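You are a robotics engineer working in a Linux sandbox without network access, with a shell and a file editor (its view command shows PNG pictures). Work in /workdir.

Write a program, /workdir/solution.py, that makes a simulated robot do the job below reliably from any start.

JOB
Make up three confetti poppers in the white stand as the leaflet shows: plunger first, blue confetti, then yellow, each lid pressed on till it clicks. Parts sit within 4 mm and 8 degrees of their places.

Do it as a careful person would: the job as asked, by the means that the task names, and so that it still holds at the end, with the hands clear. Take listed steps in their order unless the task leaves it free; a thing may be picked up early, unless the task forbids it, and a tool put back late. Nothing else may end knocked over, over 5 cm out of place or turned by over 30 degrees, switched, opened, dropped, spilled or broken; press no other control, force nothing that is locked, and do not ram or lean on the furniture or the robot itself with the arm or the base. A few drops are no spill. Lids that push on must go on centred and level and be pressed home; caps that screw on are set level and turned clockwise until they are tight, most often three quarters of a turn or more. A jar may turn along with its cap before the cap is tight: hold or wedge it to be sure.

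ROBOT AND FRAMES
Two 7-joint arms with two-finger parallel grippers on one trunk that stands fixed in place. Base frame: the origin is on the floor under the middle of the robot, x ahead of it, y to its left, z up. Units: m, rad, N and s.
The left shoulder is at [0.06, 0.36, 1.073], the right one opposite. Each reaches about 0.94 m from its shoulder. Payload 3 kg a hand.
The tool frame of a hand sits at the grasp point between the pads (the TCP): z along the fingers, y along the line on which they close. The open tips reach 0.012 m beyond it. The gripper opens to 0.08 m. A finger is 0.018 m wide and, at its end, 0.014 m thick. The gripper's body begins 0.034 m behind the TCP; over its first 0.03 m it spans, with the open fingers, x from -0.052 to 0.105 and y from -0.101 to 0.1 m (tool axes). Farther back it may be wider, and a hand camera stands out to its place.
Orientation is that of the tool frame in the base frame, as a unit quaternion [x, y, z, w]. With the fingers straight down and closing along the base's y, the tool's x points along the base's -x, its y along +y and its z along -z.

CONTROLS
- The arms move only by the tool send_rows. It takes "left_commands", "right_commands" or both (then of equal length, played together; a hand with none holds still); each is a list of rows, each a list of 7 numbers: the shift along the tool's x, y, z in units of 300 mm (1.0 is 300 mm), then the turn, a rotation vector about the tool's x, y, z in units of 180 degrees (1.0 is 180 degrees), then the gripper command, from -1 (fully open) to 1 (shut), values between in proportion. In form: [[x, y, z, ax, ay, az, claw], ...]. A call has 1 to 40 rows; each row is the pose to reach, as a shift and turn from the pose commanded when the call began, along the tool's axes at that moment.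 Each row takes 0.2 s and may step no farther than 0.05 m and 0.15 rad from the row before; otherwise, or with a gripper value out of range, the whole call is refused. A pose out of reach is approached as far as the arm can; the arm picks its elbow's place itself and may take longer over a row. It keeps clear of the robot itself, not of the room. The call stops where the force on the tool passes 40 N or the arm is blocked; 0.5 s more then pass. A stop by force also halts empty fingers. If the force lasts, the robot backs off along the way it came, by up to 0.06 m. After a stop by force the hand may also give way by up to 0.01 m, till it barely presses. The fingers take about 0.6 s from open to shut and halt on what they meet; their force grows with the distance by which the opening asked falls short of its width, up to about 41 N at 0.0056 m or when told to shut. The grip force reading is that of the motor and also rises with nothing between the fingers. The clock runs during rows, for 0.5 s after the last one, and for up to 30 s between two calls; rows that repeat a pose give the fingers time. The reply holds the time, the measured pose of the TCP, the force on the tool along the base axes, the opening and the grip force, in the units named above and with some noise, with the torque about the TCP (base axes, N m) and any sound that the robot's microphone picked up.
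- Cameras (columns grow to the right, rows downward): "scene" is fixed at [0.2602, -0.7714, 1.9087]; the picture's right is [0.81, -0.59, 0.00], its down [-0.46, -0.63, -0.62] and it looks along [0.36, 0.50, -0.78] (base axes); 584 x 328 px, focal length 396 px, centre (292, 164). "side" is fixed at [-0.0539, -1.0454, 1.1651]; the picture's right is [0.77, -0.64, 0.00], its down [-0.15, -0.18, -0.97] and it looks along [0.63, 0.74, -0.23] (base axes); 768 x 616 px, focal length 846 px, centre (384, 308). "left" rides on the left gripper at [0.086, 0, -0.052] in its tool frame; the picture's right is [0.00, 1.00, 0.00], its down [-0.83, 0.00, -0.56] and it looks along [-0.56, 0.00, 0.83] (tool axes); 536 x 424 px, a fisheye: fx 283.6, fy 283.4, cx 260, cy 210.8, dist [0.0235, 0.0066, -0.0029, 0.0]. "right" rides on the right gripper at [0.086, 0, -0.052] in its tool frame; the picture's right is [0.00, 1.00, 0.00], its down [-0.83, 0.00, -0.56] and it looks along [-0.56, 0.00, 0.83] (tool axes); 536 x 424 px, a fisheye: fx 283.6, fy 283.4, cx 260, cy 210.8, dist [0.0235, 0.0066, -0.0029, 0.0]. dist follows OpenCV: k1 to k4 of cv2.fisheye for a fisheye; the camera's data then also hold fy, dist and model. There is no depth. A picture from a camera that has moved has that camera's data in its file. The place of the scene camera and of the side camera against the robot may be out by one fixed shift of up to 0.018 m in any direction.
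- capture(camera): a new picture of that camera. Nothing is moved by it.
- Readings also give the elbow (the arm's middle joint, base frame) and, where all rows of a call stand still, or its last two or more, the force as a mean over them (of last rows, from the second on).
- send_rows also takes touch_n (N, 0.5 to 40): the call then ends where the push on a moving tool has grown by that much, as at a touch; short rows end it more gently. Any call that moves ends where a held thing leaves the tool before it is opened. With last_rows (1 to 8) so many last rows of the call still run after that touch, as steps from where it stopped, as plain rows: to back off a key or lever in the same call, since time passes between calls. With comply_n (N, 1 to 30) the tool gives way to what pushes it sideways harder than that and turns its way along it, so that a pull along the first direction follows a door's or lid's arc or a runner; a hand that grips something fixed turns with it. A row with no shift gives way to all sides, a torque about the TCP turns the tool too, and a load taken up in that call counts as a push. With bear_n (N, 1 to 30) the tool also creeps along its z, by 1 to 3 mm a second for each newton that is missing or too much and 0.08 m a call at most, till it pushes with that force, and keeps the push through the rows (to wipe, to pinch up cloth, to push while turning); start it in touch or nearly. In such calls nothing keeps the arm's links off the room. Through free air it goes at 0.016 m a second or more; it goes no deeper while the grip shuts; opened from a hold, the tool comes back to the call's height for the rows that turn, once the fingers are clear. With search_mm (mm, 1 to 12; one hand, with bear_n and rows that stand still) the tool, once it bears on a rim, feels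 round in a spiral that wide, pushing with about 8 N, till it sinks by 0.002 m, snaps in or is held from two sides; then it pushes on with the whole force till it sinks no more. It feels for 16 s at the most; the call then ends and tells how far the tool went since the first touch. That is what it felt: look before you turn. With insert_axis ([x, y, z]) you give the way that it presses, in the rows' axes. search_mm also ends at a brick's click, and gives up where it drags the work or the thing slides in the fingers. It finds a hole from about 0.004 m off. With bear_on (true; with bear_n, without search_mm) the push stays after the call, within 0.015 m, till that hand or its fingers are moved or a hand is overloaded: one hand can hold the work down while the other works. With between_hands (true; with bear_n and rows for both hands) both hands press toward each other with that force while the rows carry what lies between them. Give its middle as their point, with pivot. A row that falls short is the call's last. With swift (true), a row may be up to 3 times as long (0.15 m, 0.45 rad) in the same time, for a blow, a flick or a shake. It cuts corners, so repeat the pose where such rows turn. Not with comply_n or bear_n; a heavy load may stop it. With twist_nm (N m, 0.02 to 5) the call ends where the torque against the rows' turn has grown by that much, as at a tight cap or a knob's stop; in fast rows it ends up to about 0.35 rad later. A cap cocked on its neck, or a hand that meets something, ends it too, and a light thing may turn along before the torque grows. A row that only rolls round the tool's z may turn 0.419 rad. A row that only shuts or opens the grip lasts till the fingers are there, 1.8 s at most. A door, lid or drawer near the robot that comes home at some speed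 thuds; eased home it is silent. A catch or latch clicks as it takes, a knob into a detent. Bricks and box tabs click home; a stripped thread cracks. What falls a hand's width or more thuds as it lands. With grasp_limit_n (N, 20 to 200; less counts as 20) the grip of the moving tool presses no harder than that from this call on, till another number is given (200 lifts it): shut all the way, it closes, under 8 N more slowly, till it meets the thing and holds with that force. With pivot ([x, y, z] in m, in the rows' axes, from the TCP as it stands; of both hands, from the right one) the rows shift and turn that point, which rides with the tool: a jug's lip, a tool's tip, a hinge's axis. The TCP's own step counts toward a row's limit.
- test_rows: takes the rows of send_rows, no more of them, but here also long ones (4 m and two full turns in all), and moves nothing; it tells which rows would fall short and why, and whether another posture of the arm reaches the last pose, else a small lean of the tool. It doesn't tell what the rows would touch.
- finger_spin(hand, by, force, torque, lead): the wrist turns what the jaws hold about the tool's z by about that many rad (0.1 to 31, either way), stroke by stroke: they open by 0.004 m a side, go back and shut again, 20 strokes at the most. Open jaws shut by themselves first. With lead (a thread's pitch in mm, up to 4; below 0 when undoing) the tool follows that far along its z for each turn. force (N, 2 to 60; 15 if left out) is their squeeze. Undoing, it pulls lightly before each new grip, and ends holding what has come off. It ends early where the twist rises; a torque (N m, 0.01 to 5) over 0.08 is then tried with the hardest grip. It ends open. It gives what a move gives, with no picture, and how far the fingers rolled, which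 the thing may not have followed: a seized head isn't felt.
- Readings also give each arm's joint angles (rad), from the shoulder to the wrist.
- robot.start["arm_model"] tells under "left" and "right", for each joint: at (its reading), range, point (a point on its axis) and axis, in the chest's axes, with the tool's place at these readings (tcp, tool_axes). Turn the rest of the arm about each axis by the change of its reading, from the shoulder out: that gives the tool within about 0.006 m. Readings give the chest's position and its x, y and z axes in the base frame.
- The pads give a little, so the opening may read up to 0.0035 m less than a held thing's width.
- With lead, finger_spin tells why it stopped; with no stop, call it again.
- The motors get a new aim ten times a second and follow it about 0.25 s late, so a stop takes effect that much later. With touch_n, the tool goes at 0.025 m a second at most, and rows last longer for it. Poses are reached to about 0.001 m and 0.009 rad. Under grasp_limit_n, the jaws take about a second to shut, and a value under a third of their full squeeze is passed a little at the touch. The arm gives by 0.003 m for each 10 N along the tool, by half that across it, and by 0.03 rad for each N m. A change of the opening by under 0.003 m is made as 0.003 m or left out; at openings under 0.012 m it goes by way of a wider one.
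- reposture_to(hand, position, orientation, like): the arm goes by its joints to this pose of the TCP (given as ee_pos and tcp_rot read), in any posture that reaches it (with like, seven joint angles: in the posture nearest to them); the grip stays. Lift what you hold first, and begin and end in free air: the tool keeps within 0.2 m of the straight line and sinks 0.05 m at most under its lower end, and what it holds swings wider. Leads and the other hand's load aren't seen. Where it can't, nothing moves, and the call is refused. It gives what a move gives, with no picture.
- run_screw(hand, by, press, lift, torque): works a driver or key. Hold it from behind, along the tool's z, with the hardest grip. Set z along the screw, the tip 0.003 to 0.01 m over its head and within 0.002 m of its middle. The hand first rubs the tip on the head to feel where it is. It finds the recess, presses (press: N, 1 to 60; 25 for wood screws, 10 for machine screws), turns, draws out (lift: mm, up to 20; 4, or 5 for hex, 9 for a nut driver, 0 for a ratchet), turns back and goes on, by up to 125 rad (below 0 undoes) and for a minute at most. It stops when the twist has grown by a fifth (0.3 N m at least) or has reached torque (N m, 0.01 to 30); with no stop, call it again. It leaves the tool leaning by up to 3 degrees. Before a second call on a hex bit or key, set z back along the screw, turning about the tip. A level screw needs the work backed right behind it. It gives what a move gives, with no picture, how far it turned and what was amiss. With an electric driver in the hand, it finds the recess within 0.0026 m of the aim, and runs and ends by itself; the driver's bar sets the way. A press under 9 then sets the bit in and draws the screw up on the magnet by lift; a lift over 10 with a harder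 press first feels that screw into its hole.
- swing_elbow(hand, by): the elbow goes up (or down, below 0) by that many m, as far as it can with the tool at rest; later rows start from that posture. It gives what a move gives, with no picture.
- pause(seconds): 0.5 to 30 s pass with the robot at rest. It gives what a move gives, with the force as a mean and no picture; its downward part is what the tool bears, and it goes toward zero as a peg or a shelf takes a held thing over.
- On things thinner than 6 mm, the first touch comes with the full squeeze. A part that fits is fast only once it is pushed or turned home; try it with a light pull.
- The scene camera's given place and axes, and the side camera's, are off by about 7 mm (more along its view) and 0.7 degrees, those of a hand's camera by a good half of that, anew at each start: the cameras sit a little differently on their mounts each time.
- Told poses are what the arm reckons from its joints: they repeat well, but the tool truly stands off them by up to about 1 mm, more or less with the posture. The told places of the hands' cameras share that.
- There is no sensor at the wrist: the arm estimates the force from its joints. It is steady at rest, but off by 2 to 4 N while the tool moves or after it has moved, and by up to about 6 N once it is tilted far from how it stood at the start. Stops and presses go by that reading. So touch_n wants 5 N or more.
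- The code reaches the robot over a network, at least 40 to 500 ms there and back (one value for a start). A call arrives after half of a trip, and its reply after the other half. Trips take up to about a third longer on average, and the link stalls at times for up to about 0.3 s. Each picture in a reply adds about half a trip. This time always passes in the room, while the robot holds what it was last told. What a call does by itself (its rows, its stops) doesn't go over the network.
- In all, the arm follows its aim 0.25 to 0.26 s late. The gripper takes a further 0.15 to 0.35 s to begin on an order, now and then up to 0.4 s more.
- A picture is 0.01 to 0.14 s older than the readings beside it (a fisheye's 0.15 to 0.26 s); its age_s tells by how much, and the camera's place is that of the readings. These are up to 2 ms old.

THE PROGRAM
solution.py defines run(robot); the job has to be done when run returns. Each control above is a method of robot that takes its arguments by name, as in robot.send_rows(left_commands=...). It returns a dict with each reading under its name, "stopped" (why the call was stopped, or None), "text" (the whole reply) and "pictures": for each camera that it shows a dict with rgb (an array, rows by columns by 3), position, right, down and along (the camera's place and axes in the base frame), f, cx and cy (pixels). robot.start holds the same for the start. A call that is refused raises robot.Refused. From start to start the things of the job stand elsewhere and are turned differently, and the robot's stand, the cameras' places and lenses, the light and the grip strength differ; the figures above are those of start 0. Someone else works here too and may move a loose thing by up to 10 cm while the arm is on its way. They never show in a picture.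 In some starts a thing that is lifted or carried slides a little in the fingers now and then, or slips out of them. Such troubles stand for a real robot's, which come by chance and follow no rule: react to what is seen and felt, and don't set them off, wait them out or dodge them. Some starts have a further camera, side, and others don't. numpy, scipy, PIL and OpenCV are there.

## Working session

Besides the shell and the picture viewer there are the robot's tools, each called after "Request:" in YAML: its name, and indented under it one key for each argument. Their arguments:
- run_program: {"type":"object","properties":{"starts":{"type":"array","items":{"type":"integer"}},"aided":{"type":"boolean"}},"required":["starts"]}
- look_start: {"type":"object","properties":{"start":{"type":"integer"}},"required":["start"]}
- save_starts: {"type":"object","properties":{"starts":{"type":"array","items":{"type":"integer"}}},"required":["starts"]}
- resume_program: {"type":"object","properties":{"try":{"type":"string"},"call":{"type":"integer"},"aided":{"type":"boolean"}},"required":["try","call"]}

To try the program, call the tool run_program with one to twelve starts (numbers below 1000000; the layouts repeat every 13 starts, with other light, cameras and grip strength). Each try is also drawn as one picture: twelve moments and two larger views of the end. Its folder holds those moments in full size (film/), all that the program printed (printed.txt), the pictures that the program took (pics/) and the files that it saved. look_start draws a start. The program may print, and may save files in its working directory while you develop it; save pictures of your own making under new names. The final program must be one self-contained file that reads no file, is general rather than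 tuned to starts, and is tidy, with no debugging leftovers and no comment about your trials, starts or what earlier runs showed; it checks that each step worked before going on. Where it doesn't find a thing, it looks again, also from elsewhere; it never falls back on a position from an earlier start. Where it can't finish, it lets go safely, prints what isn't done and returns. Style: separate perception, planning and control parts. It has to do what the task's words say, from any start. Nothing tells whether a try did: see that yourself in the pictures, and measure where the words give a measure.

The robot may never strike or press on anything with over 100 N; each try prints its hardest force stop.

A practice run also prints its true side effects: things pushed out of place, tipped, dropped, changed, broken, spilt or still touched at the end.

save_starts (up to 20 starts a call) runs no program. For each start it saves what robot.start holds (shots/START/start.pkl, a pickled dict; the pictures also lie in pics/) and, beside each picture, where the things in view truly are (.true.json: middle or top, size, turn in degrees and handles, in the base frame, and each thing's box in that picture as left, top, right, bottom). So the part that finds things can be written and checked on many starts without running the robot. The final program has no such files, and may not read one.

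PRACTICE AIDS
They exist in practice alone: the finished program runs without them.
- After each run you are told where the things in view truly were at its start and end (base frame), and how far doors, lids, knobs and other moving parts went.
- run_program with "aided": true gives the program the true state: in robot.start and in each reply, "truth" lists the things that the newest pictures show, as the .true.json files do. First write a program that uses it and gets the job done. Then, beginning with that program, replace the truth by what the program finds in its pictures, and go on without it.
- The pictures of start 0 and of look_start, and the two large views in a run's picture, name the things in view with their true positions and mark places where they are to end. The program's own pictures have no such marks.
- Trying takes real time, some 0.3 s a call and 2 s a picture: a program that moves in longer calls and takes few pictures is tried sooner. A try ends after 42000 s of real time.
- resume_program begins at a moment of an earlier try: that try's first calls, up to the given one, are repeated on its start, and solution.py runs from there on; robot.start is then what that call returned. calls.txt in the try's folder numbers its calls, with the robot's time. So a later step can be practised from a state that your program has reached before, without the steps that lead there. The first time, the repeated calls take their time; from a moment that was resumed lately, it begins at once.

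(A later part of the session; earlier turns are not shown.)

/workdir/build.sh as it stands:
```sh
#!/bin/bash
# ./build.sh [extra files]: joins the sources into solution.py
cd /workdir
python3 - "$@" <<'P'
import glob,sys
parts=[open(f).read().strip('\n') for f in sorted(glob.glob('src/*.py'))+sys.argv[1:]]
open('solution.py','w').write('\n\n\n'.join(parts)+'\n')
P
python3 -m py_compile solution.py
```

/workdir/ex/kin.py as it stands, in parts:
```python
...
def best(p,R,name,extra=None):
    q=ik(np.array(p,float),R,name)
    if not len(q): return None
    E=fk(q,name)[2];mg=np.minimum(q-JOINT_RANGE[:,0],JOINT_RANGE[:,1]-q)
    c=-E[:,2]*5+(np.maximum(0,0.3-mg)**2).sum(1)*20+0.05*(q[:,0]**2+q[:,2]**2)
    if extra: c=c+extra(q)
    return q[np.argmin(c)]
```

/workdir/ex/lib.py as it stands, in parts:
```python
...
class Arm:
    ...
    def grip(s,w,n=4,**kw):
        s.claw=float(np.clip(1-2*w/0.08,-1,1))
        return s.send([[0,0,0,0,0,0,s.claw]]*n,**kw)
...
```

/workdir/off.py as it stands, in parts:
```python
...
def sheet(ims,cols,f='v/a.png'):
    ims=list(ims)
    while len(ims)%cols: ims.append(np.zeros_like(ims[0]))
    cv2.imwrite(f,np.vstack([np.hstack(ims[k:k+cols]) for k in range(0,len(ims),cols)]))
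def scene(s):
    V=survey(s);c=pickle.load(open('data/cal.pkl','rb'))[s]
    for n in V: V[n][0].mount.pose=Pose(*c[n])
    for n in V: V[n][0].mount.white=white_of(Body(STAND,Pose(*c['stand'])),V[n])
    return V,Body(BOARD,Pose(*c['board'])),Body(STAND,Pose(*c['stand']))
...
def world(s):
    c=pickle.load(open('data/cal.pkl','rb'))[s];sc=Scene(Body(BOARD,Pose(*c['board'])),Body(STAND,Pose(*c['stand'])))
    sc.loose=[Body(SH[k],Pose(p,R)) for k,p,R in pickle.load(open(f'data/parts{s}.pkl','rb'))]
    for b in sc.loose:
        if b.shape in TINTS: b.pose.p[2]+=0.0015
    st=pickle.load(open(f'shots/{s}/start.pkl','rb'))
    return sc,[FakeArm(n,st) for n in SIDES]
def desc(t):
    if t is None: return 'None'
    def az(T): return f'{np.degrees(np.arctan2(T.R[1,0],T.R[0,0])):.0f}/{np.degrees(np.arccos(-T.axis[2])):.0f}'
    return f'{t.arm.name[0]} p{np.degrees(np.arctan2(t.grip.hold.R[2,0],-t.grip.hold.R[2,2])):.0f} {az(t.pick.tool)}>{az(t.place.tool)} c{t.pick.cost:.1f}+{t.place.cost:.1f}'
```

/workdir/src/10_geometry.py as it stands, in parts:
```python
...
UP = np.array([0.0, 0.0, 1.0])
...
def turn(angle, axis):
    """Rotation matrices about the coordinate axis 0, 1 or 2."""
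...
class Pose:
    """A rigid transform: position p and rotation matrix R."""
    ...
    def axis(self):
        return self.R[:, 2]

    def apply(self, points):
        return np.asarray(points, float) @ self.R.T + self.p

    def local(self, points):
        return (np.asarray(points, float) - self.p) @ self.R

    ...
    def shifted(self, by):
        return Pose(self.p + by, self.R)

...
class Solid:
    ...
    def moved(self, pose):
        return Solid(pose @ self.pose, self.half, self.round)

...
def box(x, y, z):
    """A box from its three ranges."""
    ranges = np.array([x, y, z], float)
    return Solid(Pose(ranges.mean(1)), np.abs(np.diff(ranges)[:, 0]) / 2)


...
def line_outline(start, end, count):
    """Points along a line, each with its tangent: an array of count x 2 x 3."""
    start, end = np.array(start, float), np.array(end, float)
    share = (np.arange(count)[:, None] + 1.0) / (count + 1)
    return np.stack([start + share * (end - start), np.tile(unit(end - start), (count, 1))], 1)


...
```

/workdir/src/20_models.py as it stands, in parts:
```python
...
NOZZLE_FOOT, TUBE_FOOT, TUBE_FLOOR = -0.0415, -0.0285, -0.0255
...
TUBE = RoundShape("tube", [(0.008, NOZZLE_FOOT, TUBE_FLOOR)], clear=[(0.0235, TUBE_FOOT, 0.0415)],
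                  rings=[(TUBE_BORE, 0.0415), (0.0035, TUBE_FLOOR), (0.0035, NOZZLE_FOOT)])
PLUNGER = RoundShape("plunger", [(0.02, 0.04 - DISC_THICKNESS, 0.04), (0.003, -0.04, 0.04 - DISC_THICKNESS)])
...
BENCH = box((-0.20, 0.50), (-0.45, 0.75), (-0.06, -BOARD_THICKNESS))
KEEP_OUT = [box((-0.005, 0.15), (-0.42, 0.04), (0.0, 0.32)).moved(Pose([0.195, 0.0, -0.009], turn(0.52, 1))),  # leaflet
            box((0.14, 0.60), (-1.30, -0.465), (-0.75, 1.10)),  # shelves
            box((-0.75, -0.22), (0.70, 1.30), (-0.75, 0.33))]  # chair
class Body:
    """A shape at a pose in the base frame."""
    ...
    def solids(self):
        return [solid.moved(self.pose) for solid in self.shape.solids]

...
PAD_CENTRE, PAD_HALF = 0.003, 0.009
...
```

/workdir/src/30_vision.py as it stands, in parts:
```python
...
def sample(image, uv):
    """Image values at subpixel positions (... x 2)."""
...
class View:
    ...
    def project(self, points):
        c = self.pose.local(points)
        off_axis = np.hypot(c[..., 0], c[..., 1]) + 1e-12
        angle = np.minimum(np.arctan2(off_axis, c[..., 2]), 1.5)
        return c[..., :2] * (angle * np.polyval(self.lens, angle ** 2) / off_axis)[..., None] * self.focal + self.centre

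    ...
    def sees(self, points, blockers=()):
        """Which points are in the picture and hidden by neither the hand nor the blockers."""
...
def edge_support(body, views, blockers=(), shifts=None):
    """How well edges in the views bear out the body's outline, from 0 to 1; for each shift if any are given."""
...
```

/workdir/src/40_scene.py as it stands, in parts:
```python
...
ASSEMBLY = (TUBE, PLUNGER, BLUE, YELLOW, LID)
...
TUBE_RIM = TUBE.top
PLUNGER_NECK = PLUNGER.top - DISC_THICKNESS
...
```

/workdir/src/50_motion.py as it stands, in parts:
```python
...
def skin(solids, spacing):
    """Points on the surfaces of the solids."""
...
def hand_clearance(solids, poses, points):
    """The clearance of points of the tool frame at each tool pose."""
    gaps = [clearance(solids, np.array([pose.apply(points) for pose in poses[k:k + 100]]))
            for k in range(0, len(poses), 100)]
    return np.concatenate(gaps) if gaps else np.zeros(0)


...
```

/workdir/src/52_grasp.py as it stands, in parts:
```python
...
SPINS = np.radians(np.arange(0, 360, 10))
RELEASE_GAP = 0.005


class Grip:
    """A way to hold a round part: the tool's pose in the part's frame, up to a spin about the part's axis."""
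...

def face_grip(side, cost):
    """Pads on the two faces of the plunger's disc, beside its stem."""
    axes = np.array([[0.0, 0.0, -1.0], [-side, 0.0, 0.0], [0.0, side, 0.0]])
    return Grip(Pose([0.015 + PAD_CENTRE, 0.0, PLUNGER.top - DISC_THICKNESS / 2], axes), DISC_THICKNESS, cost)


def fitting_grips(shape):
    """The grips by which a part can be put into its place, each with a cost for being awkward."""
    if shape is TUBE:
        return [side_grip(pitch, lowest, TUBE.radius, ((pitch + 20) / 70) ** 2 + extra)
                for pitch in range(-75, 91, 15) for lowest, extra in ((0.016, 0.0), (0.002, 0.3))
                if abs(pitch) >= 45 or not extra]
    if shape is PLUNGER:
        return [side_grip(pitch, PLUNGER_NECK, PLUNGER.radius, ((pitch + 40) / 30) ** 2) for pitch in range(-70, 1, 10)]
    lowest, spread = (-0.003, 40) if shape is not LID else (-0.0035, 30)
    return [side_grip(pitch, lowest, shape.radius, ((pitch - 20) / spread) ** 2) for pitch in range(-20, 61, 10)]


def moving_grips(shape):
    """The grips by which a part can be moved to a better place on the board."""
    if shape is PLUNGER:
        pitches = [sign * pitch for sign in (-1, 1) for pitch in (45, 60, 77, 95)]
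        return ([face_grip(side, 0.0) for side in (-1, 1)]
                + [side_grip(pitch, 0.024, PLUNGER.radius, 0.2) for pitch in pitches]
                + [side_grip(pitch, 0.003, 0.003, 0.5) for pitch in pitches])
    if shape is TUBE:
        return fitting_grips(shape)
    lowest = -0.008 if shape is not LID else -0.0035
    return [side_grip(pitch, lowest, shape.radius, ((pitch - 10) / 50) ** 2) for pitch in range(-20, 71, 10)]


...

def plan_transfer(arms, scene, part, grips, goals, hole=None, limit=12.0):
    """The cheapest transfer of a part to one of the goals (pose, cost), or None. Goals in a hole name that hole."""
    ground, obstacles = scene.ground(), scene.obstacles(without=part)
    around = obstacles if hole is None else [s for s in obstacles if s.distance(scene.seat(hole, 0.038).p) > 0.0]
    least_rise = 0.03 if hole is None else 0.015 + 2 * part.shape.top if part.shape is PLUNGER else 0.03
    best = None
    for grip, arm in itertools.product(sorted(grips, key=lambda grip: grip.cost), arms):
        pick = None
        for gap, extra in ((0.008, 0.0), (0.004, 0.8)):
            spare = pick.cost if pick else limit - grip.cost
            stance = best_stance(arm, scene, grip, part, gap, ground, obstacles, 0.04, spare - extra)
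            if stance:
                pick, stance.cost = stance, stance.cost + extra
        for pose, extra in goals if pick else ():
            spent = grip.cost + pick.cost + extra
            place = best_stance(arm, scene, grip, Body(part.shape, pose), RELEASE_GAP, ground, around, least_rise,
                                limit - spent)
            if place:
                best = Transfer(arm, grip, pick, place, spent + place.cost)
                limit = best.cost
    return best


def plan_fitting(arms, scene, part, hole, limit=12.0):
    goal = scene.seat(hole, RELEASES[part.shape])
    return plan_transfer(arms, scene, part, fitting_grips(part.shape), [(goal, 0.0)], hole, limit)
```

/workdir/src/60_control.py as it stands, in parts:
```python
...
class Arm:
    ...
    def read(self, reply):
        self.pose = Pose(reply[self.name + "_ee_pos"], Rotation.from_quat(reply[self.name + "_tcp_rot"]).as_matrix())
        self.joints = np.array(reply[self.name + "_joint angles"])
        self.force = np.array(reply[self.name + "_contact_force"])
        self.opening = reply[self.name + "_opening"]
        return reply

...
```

```bash
cd /workdir && python3 - <<'E'
s=open('src/52_grasp.py').read()
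a=s.index('def face_grip');b=s.index('def fitting_grips')
s=s[:a]+'''def face_grips(ends, radius, cost):
    """Pads on two end faces, with their middles at that radius from the axis."""
    return [Grip(Pose([radius + PAD_CENTRE, 0.0, np.mean(ends)], [[0, 0, -1], [-side, 0, 0], [0, side, 0]]),
                 ends[1] - ends[0], cost) for side in (-1, 1)]


'''+s[b:]
s=s.replace("([face_grip(side, 0.0) for side in (-1, 1)]","(face_grips((PLUNGER_NECK, PLUNGER.top), 0.015, 0.0)")
s=s.replace("        return fitting_grips(shape)\n","        return fitting_grips(shape) + face_grips((TUBE_FOOT, TUBE_RIM), 0.021, 1.0)\n")
s+='''

def resting_poses(shape, board):
    """Poses in which a part lies or stands at rest on the open part of the board, in front of the stand."""
    if shape is PLUNGER:
        tilt = np.arctan2(PLUNGER_NECK + PLUNGER.top, PLUNGER.radius - 0.003)
        stances = [(tilt, azimuth) for azimuth in np.radians([180, 140, 100])]
    else:
        stances = [(0.0, 0.0)] + [(np.pi / 2, azimuth) for azimuth in np.radians([180, 140]) if shape is TUBE]
    poses = []
    for (tilt, azimuth), x, y in itertools.product(stances, (-0.10, -0.07), np.arange(-0.15, 0.13, 0.03)):
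        pose = Pose([x, y, 0.0], turn(azimuth, 2) @ turn(tilt, 1))
        poses.append(board.pose @ pose.shifted(-skin(Body(shape, pose).solids(), 0.002)[:, 2].min() * UP))
    return poses


def plan_shift(arms, scene, part, hole):
    """A transfer to a place on the board from which the part can be fitted easily, or None."""
    obstacles, here, goals = scene.obstacles(without=part), part.pose, []
    poses = resting_poses(part.shape, scene.board)
    room = hand_clearance(obstacles, poses, skin(part.shape.solids, 0.01))
    handy = [pose for pose, gap in zip(poses, room) if gap > max(0.02, room.max() - 0.02)]
    for part.pose in handy[::max(1, len(handy) // 8)]:
        fitting = plan_fitting(arms, scene, part, hole, EASY + 2.0)
        if fitting:
            goals.append((part.pose, fitting.cost))
    part.pose = here
    return plan_transfer(arms, scene, part, moving_grips(part.shape), sorted(goals, key=lambda goal: goal[1])[:4])


def plan_step(arms, scene, parts, hole):
    """The next transfer toward fitting one of these parts at the hole: (part, transfer, whether it fits it)."""
    def cheapest(plan):
        plans = [(part, plan(arms, scene, part, hole)) for part in parts]
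        return min((item for item in plans if item[1]), key=lambda item: item[1].cost, default=(None, None))

    part, fitting = cheapest(plan_fitting)
    if fitting is None or fitting.cost > EASY:
        other, shift = cheapest(plan_shift)
        if shift and (fitting is None or shift.cost < fitting.cost):
            return other, shift, False
    return part, fitting, True
'''
s=s.replace("RELEASE_GAP = 0.005\n","RELEASE_GAP = 0.005\nEASY = 3.0\n").replace("limit=12.0","limit=16.0")
open('src/52_grasp.py','w').write(s)
E
./build.sh; cat > t_plan.py <<'E'
from off import *
for s in map(int,sys.argv[1:]):
    sc,arms=world(s)
    for shape in ASSEMBLY:
        t0=time.time();o='';odd=False
        for hole in (0,1,2):
            o+=' |'
            for k in range(3):
                parts=[p for p in sc.loose if p.shape is shape]
                p,t,fit=plan_step(arms,sc,parts,hole)
                o+=' '+('' if fit else f'SHIFT w{t.grip.width*1e3:.0f} ')+desc(t);odd|=(not fit) or t is None or t.cost>3
                if fit: break
                p.pose=t.place.part.pose
            sc.loose.remove(p or parts[0]);sc.poppers[hole].append(shape)
        if odd: print(s,shape.name[:4],o,f'{time.time()-t0:.0f}s',flush=True)
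E
export OMP_NUM_THREADS=1 OPENBLAS_NUM_THREADS=1; timeout 570 python3 t_plan.py 0 1 2 3 4 5 6 > /tmp/a 2>&1 & timeout 570 python3 t_plan.py 7 8 9 10 11 12 > /tmp/b 2>&1; wait; cat /tmp/a /tmp/b
```

```text
0 plun  | l p-50 -164/29>180/50 c0.9+1.0 | SHIFT w8 l p180 -143/26>95/24 c1.1+0.6 l p-40 -0/37>140/40 c0.5+0.7 | SHIFT w8 l p180 170/23>-83/33 c1.2+0.6 l p-40 -0/37>120/40 c0.5+0.6 9s
2 plun  | l p-40 -87/40>140/40 c0.5+0.8 | SHIFT w8 l p180 159/24>-85/24 c0.8+0.5 l p-40 -9/38>140/40 c0.5+0.7 | SHIFT w8 l p180 104/10>95/24 c1.4+0.5 l p-40 -9/38>120/40 c0.5+0.5 9s
2 yell  | r p30 41/31>30/30 c0.7+0.6 | r p20 10/21>40/20 c0.8+0.8 | None 9s
3 tube  | r p-30 -150/30>-160/30 c0.5+0.6 | l p-30 -180/30>120/30 c0.4+0.7 | SHIFT w70 l p180 173/30>-90/20 c0.8+0.6 l p-30 17/61>120/30 c0.5+0.6 9s
3 plun  | SHIFT w8 l p180 -168/23>95/24 c0.6+0.6 r p-40 -9/38>-120/40 c0.6+0.6 | SHIFT w8 l p180 -34/61>-82/33 c1.2+0.5 l p-40 0/37>140/40 c0.5+0.6 | SHIFT w8 l p180 -161/33>95/24 c1.5+0.6 l p-40 0/37>120/40 c0.5+0.5 20s
4 tube  | r p-30 -130/31>-160/30 c0.5+0.6 | l p-30 140/30>120/30 c0.5+0.7 | SHIFT w47 l p-75 8/15>0/15 c1.1+0.6 l p-30 17/61>120/30 c0.5+0.6 9s
4 plun  | l p-50 -17/35>180/50 c0.5+0.8 | SHIFT w6 l p77 35/10>178/10 c0.7+0.6 l p-40 -9/38>140/40 c0.5+0.6 | l p-40 -23/38>120/40 c0.8+0.5 7s
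5 plun  | SHIFT w8 l p180 141/13>95/24 c0.9+0.5 r p-40 0/37>-120/40 c0.6+0.6 | SHIFT w6 l p77 16/12>178/10 c0.7+0.6 l p-40 -9/38>140/40 c0.5+0.6 | SHIFT w8 l p180 177/24>-85/24 c1.3+0.5 l p-40 -9/38>120/40 c0.5+0.5 17s
6 plun  | l p-50 160/29>-170/50 c1.4+0.8 | SHIFT w8 l p180 -69/45>95/24 c0.4+0.5 l p-40 -10/38>140/40 c0.4+0.6 | SHIFT w8 l p180 -169/33>95/24 c1.6+0.5 l p-40 -10/38>120/40 c0.4+0.5 8s
6 yell  | r p20 -0/19>30/20 c0.7+0.7 | r p30 20/30>40/30 c0.8+0.8 | None 9s
7 plun  | l p-40 145/4>140/40 c0.8+0.7 | l p-40 136/6>140/40 c0.8+0.6 | SHIFT w8 l p180 -22/30>-85/24 c1.0+0.5 l p-40 -9/38>120/40 c0.5+0.5 4s
7 yell  | r p30 29/29>30/30 c0.7+0.7 | r p30 -21/31>40/30 c0.8+0.8 | None 9s
8 tube  | l p-30 150/30>150/30 c0.4+0.6 | l p-15 -170/15>120/15 c0.5+0.6 | SHIFT w70 l p180 -180/30>-130/10 c1.0+0.5 l p-30 -23/60>120/30 c0.5+0.5 8s
8 plun  | l p-50 -114/30>-170/50 c0.6+0.7 | SHIFT w8 l p180 177/23>-85/24 c0.7+0.5 l p-40 -9/38>140/40 c0.4+0.6 | SHIFT w8 l p180 -10/33>-85/24 c1.7+0.5 l p-40 -9/38>120/40 c0.4+0.5 8s
8 blue  | r p20 51/22>40/20 c0.7+0.8 | r p30 51/32>40/30 c0.7+1.1 | SHIFT w38 r p20 71/21>40/20 c2.7+0.7 l p20 -40/20>-80/20 c0.6+0.5 10s
8 yell  | r p30 41/30>40/30 c0.9+0.8 | r p30 10/31>40/30 c0.9+1.1 | SHIFT w38 r p20 10/22>40/20 c0.9+0.7 l p30 -0/30>-60/30 c0.6+0.5 11s
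9 tube  | l p-15 180/15>160/15 c0.3+0.7 | l p-30 160/30>120/30 c0.3+0.6 | l p-75 2/15>150/75 c1.1+1.1 8s
9 plun  | l p-50 -129/28>-170/50 c1.0+0.7 | l p-70 -107/11>180/70 c0.9+0.8 | SHIFT w6 l p77 13/13>178/10 c0.7+0.5 l p-40 -9/38>120/40 c0.4+0.5 3s
9 blue  | r p20 50/24>40/20 c0.7+0.8 | r p30 39/34>40/30 c0.8+1.1 | SHIFT w38 r p20 60/24>40/20 c3.4+0.7 l p20 -40/20>-80/20 c0.6+0.5 10s
9 yell  | r p20 29/23>40/20 c0.8+0.8 | r p30 10/30>40/30 c1.0+1.1 | SHIFT w38 r p20 20/22>40/20 c0.9+0.7 l p30 0/30>-60/30 c0.5+0.5 11s
10 tube  | r p-30 -140/30>-160/30 c0.5+0.6 | l p-30 130/30>120/30 c0.6+0.7 | SHIFT w47 l p-75 -10/15>0/15 c1.1+0.6 l p-30 17/61>120/30 c0.5+0.6 9s
10 plun  | SHIFT w8 l p180 171/16>-82/33 c0.4+0.6 r p-40 0/37>-120/40 c0.6+0.6 | SHIFT w8 l p180 -73/53>95/24 c0.6+0.6 l p-40 0/37>140/40 c0.5+0.7 | SHIFT w8 l p180 176/24>-82/33 c0.9+0.6 l p-40 0/37>120/40 c0.5+0.5 19s
11 plun  | l p-40 33/45>140/40 c0.3+0.8 | SHIFT w8 l p180 -19/53>-85/24 c0.8+0.5 l p-40 -9/38>140/40 c0.5+0.7 | l p-70 124/12>140/70 c2.0+0.7 10s
12 tube  | r p-30 -150/30>-160/30 c0.5+0.5 | l p-30 -140/30>120/30 c0.7+0.7 | l p-75 10/18>170/75 c2.1+1.3 9s
12 plun  | SHIFT w8 l p180 -77/34>95/24 c0.5+0.6 r p-40 -0/37>-120/40 c0.5+0.5 | SHIFT w8 l p180 -30/40>95/24 c0.6+0.6 r p-40 -0/37>-140/40 c0.6+0.6 | SHIFT w8 l p180 -148/23>-83/33 c1.5+0.6 l p-40 -0/37>120/40 c0.5+0.6 19s
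```

```bash
cd /workdir && export OMP_NUM_THREADS=1; python3 - <<'E'
from off import *
def wire(v,solids,k=1.5):
    im=cv2.resize(v.rgb[:,:,::-1].astype(np.uint8),None,fx=k,fy=k,interpolation=cv2.INTER_CUBIC)
    for so in solids:
        for ax in range(3):
            for a in (-1,1):
                for b in (-1,1):
                    P=np.zeros((400,3));P[:,ax]=np.linspace(-1,1,400);P[:,(ax+1)%3]=a;P[:,(ax+2)%3]=b
                    P=so.pose.apply(P*so.half);P=P[v.pose.local(P)[:,2]>0.02]
                    for u in v.project(P)*k: cv2.circle(im,(int(u[0]),int(u[1])),0,(0,255,0),-1)
    return im
V,b,st=scene(6)
so=[s.moved(b.pose) for s in KEEP_OUT[:2]]
sheet([wire(v,so) for v in V['right'][1:5]],2)
E
```

```text
(no output)
```

View /workdir/v/a.png

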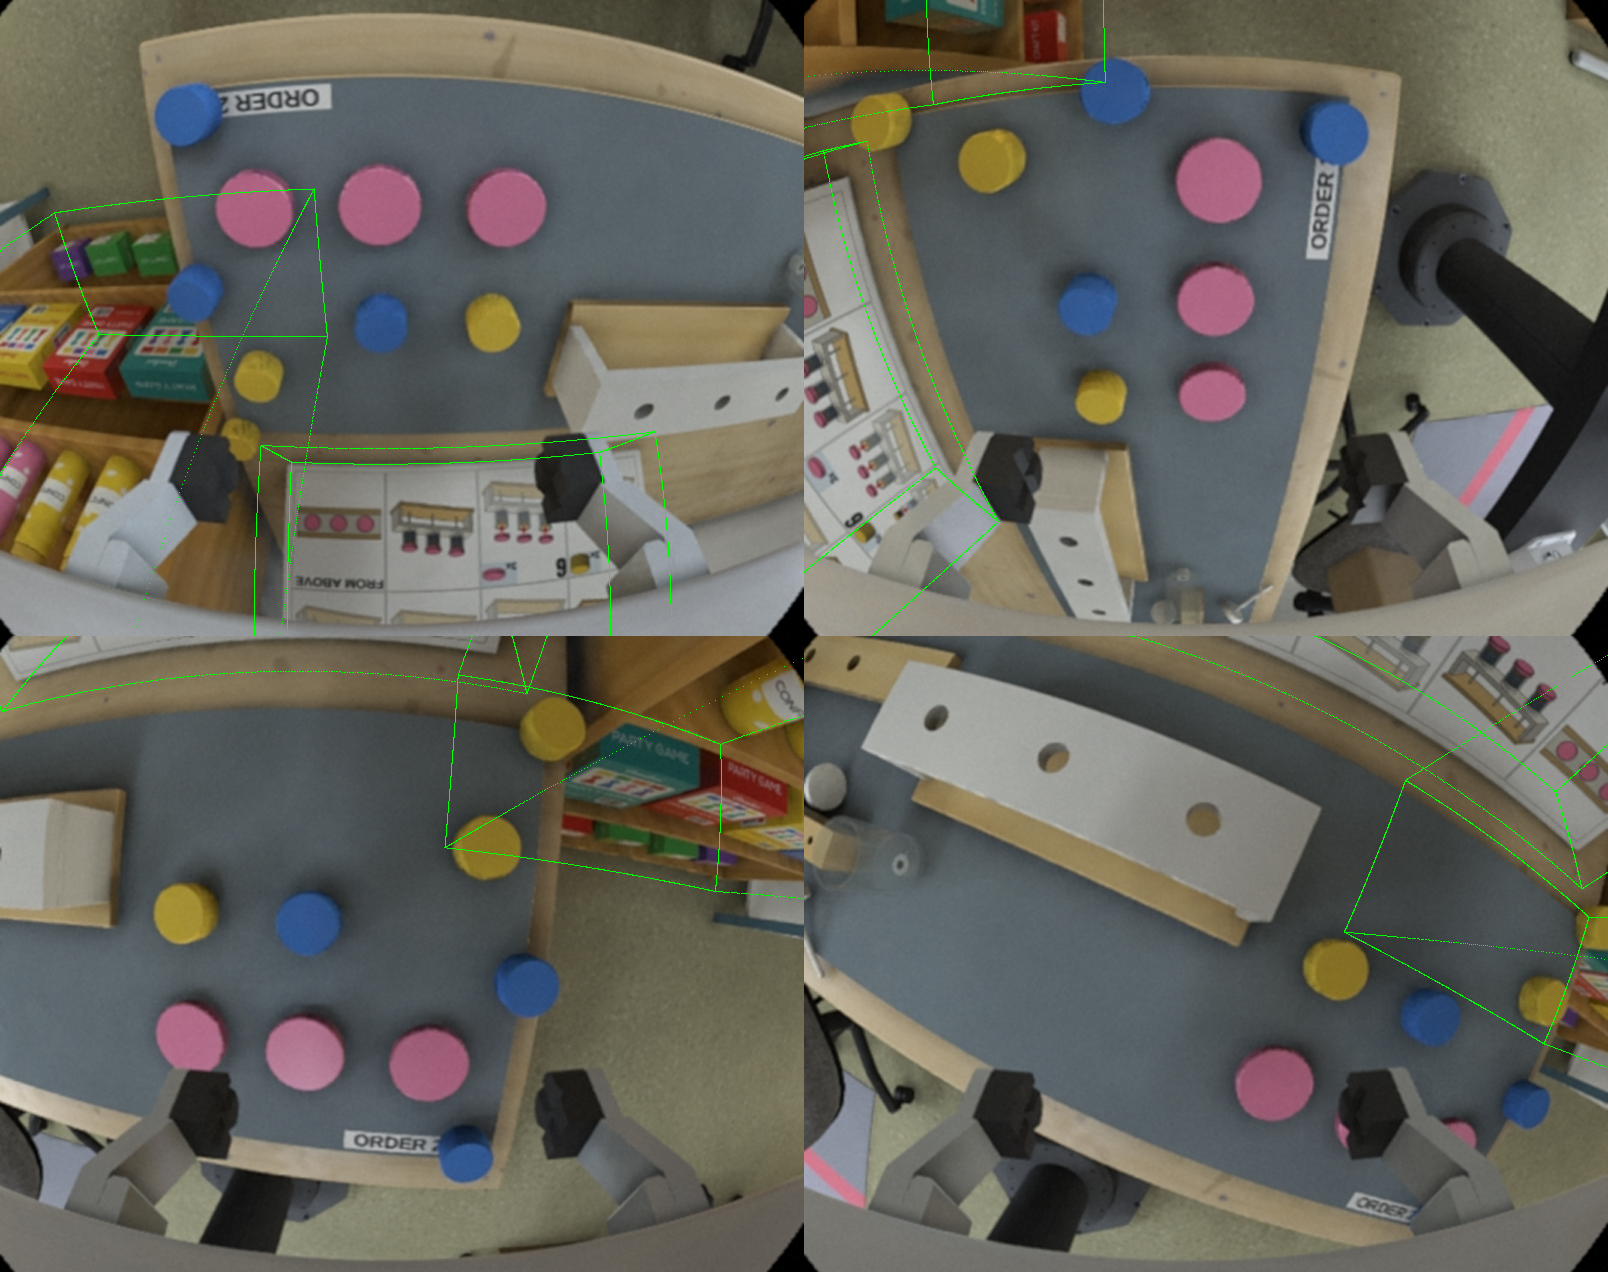

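```bash
cd /workdir && export OMP_NUM_THREADS=1; python3 - <<'E'
from off import *
class L:
    opaque=[];solids=[]
    def __init__(s,e): s.e=e
    def outline(s,eye): return s.e
tot=0
xs=np.arange(0.1,0.34,0.002);ys=np.arange(-0.56,-0.43,0.002)
for s in (0,2,6,7,8,11):
    V,b,st=scene(s);vs=V['right']+V['left'][3:4]
    bl=[BENCH.moved(b.pose)]
    m=np.zeros((len(xs),len(ys)))
    for i,x in enumerate(xs):
        body=Body(L(line_outline([x,-0.49,-0.15],[x,-0.49,0.25],80)),b.pose)
        m[i]=edge_support(body,vs,bl,np.array([[0,y+0.49,0] for y in ys])@b.pose.R.T)
    tot=tot+m
    pk=np.argwhere((m==ndimage.maximum_filter(m,5)));pk=sorted(pk,key=lambda k:-m[tuple(k)])[:4]
    print(s,[(round(xs[i],3),round(ys[j],3),round(m[i,j],2)) for i,j in pk])
m=tot/6;pk=np.argwhere((m==ndimage.maximum_filter(m,5)));pk=sorted(pk,key=lambda k:-m[tuple(k)])[:6]
print([(round(xs[i],3),round(ys[j],3),round(m[i,j],2)) for i,j in pk])
# leaflet foot line and right edge
for s in (0,6,8):
    V,b,st=scene(s);vs=V['right']+V['left'];best=[]
    for z in np.arange(-0.012,0.02,0.002):
        body=Body(L(line_outline([0.2,-0.38,z],[0.2,0.0,z],80)),b.pose);sh=np.array([[x,0,0] for x in np.arange(-0.02,0.04,0.001)])
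        e=edge_support(body,vs,st.opaque(),sh);best.append((round(e.max(),2),round(0.2+sh[e.argmax(),0],3),round(z,3)))
    print(s,'foot',sorted(best)[-2:]);best=[]
    x0,z0=sorted(best or [(0,0.207,-0.007)])[-1][1:]
    for tilt in np.arange(0.2,0.8,0.02):
        d=np.array([np.sin(tilt),0,np.cos(tilt)])
        for y0 in (-0.39,0.02):
            body=Body(L(line_outline([x0,y0,z0],[x0,y0,z0]+0.2*d,60)),b.pose);sh=np.array([[0,y,0] for y in np.arange(-0.04,0.04,0.001)])
            e=edge_support(body,vs,st.opaque(),sh);best.append((y0,round(e.max(),2),round(y0+sh[e.argmax(),1],3),round(tilt,2)))
    print(s,'side',sorted(x for x in best if x[0]<0)[-1],sorted(x for x in best if x[0]>0)[-1])
E
```

```text
0 [(np.float64(0.188), np.float64(-0.496), np.float64(0.7)), (np.float64(0.204), np.float64(-0.498), np.float64(0.64)), (np.float64(0.186), np.float64(-0.476), np.float64(0.54)), (np.float64(0.208), np.float64(-0.52), np.float64(0.54))]
2 [(np.float64(0.184), np.float64(-0.49), np.float64(0.66)), (np.float64(0.206), np.float64(-0.496), np.float64(0.59)), (np.float64(0.308), np.float64(-0.528), np.float64(0.52)), (np.float64(0.318), np.float64(-0.532), np.float64(0.51))]
6 [(np.float64(0.184), np.float64(-0.494), np.float64(0.72)), (np.float64(0.206), np.float64(-0.5), np.float64(0.57)), (np.float64(0.162), np.float64(-0.47), np.float64(0.53)), (np.float64(0.16), np.float64(-0.486), np.float64(0.52))]
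7 [(np.float64(0.18), np.float64(-0.492), np.float64(0.76)), (np.float64(0.204), np.float64(-0.5), np.float64(0.72)), (np.float64(0.218), np.float64(-0.506), np.float64(0.65)), (np.float64(0.18), np.float64(-0.476), np.float64(0.59))]
8 [(np.float64(0.202), np.float64(-0.498), np.float64(0.77)), (np.float64(0.182), np.float64(-0.492), np.float64(0.76)), (np.float64(0.184), np.float64(-0.476), np.float64(0.6)), (np.float64(0.312), np.float64(-0.536), np.float64(0.58))]
11 [(np.float64(0.182), np.float64(-0.488), np.float64(0.76)), (np.float64(0.206), np.float64(-0.496), np.float64(0.55)), (np.float64(0.166), np.float64(-0.468), np.float64(0.49)), (np.float64(0.338), np.float64(-0.438), np.float64(0.47))]
[(np.float64(0.184), np.float64(-0.492), np.float64(0.69)), (np.float64(0.204), np.float64(-0.498), np.float64(0.6)), (np.float64(0.18), np.float64(-0.472), np.float64(0.46)), (np.float64(0.166), np.float64(-0.47), np.float64(0.42)), (np.float64(0.318), np.float64(-0.538), np.float64(0.41)), (np.float64(0.164), np.float64(-0.486), np.float64(0.4))]
0 foot [(np.float64(0.92), np.float64(0.204), np.float64(-0.008)), (np.float64(0.92), np.float64(0.206), np.float64(-0.01))]
0 side (-0.39, np.float64(0.85), np.float64(-0.4), np.float64(0.48)) (0.02, np.float64(0.85), np.float64(0.024), np.float64(0.52))
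6 foot [(np.float64(0.9), np.float64(0.217), np.float64(-0.002)), (np.float64(0.9), np.float64(0.218), np.float64(-0.004))]
6 side (-0.39, np.float64(0.76), np.float64(-0.394), np.float64(0.62)) (0.02, np.float64(0.69), np.float64(0.029), np.float64(0.68))
8 foot [(np.float64(0.67), np.float64(0.237), np.float64(0.012)), (np.float64(0.67), np.float64(0.239), np.float64(0.01))]
8 side (-0.39, np.float64(0.22), np.float64(-0.423), np.float64(0.8)) (0.02, np.float64(0.01), np.float64(-0.017), np.float64(0.34))
```

```bash
cd /workdir && export OMP_NUM_THREADS=1; python3 - <<'E'
from off import *
ims=[]
for s in range(13):
    V,b,st=scene(s);vs=V['right'][:2]+V['right'][3:]+V['left'][3:4]+V['left'][7:]
    xs=np.arange(0.40,0.12,-0.002);ys=np.arange(0.2,-0.5,-0.002)
    X,Y=np.meshgrid(xs,ys,indexing='ij');Z=np.maximum((X-0.204)/np.tan(0.5),0)-0.009
    P=b.pose.apply(np.stack([X,Y,Z],-1));tot=np.zeros(X.shape+(3,));n=np.zeros(X.shape)
    for v in vs:
        se=v.sees(P.reshape(-1,3),st.opaque()).reshape(X.shape);tot+=se[...,None]*sample(v.rgb,v.project(P));n+=se
    im=np.ascontiguousarray((tot/np.maximum(n,1)[...,None])[:,:,::-1].astype(np.uint8))
    for x in (0.2,): cv2.line(im,(0,int((0.4-x)/.002)),(350,int((0.4-x)/.002)),(0,255,0),1)
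    for y in (-0.4,0.02): cv2.line(im,(int((0.2-y)/.002),0),(int((0.2-y)/.002),140),(0,255,0),1)
    cv2.putText(im,str(s),(4,130),0,0.6,(0,0,255),2);ims.append(im)
sheet(ims,4)
E
```

```text
(no output)
```

View /workdir/v/a.png

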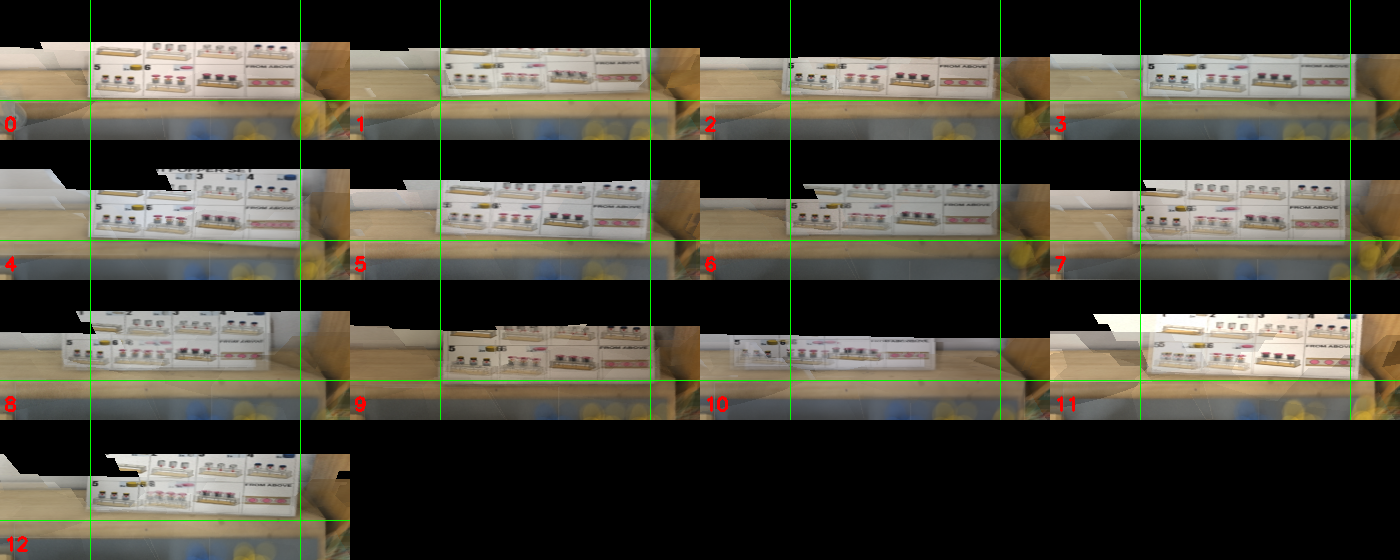

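```bash
cd /workdir && python3 - <<'E'
s=open('src/20_models.py').read()
s=s.replace("box((-0.005, 0.15), (-0.42, 0.04), (0.0, 0.32)).moved(Pose([0.195, 0.0, -0.009], turn(0.52, 1)))","box((0.0, 0.15), (-0.425, 0.17), (0.0, 0.32)).moved(Pose([0.186, 0.0, -0.009], turn(0.47, 1)))")
s=s.replace("box((0.14, 0.60), (-1.30, -0.465), (-0.75, 1.10))","box((0.174, 0.60), (-1.30, -0.468), (-0.75, 1.10))")
open('src/20_models.py','w').write(s)
E
./build.sh; export OMP_NUM_THREADS=1 OPENBLAS_NUM_THREADS=1; timeout 570 python3 t_plan.py 0 2 4 > /tmp/a 2>&1 & timeout 570 python3 t_plan.py 6 7 11 > /tmp/b 2>&1; wait; cat /tmp/a /tmp/b | grep -v plun
```

```text
2 yell  | r p30 41/31>30/30 c0.7+0.6 | r p20 0/21>40/20 c0.8+0.8 | r p60 -48/60>-0/60 c1.3+0.9 10s
4 tube  | r p-30 -130/31>-160/30 c0.5+0.6 | l p-30 140/30>120/30 c0.5+0.7 | SHIFT w47 l p-75 8/15>0/15 c1.1+0.6 l p-30 17/61>120/30 c0.5+0.6 8s
6 yell  | r p20 -0/19>30/20 c0.7+0.7 | r p30 20/30>40/30 c0.8+0.8 | r p60 -11/57>-0/60 c1.9+1.3 9s
```

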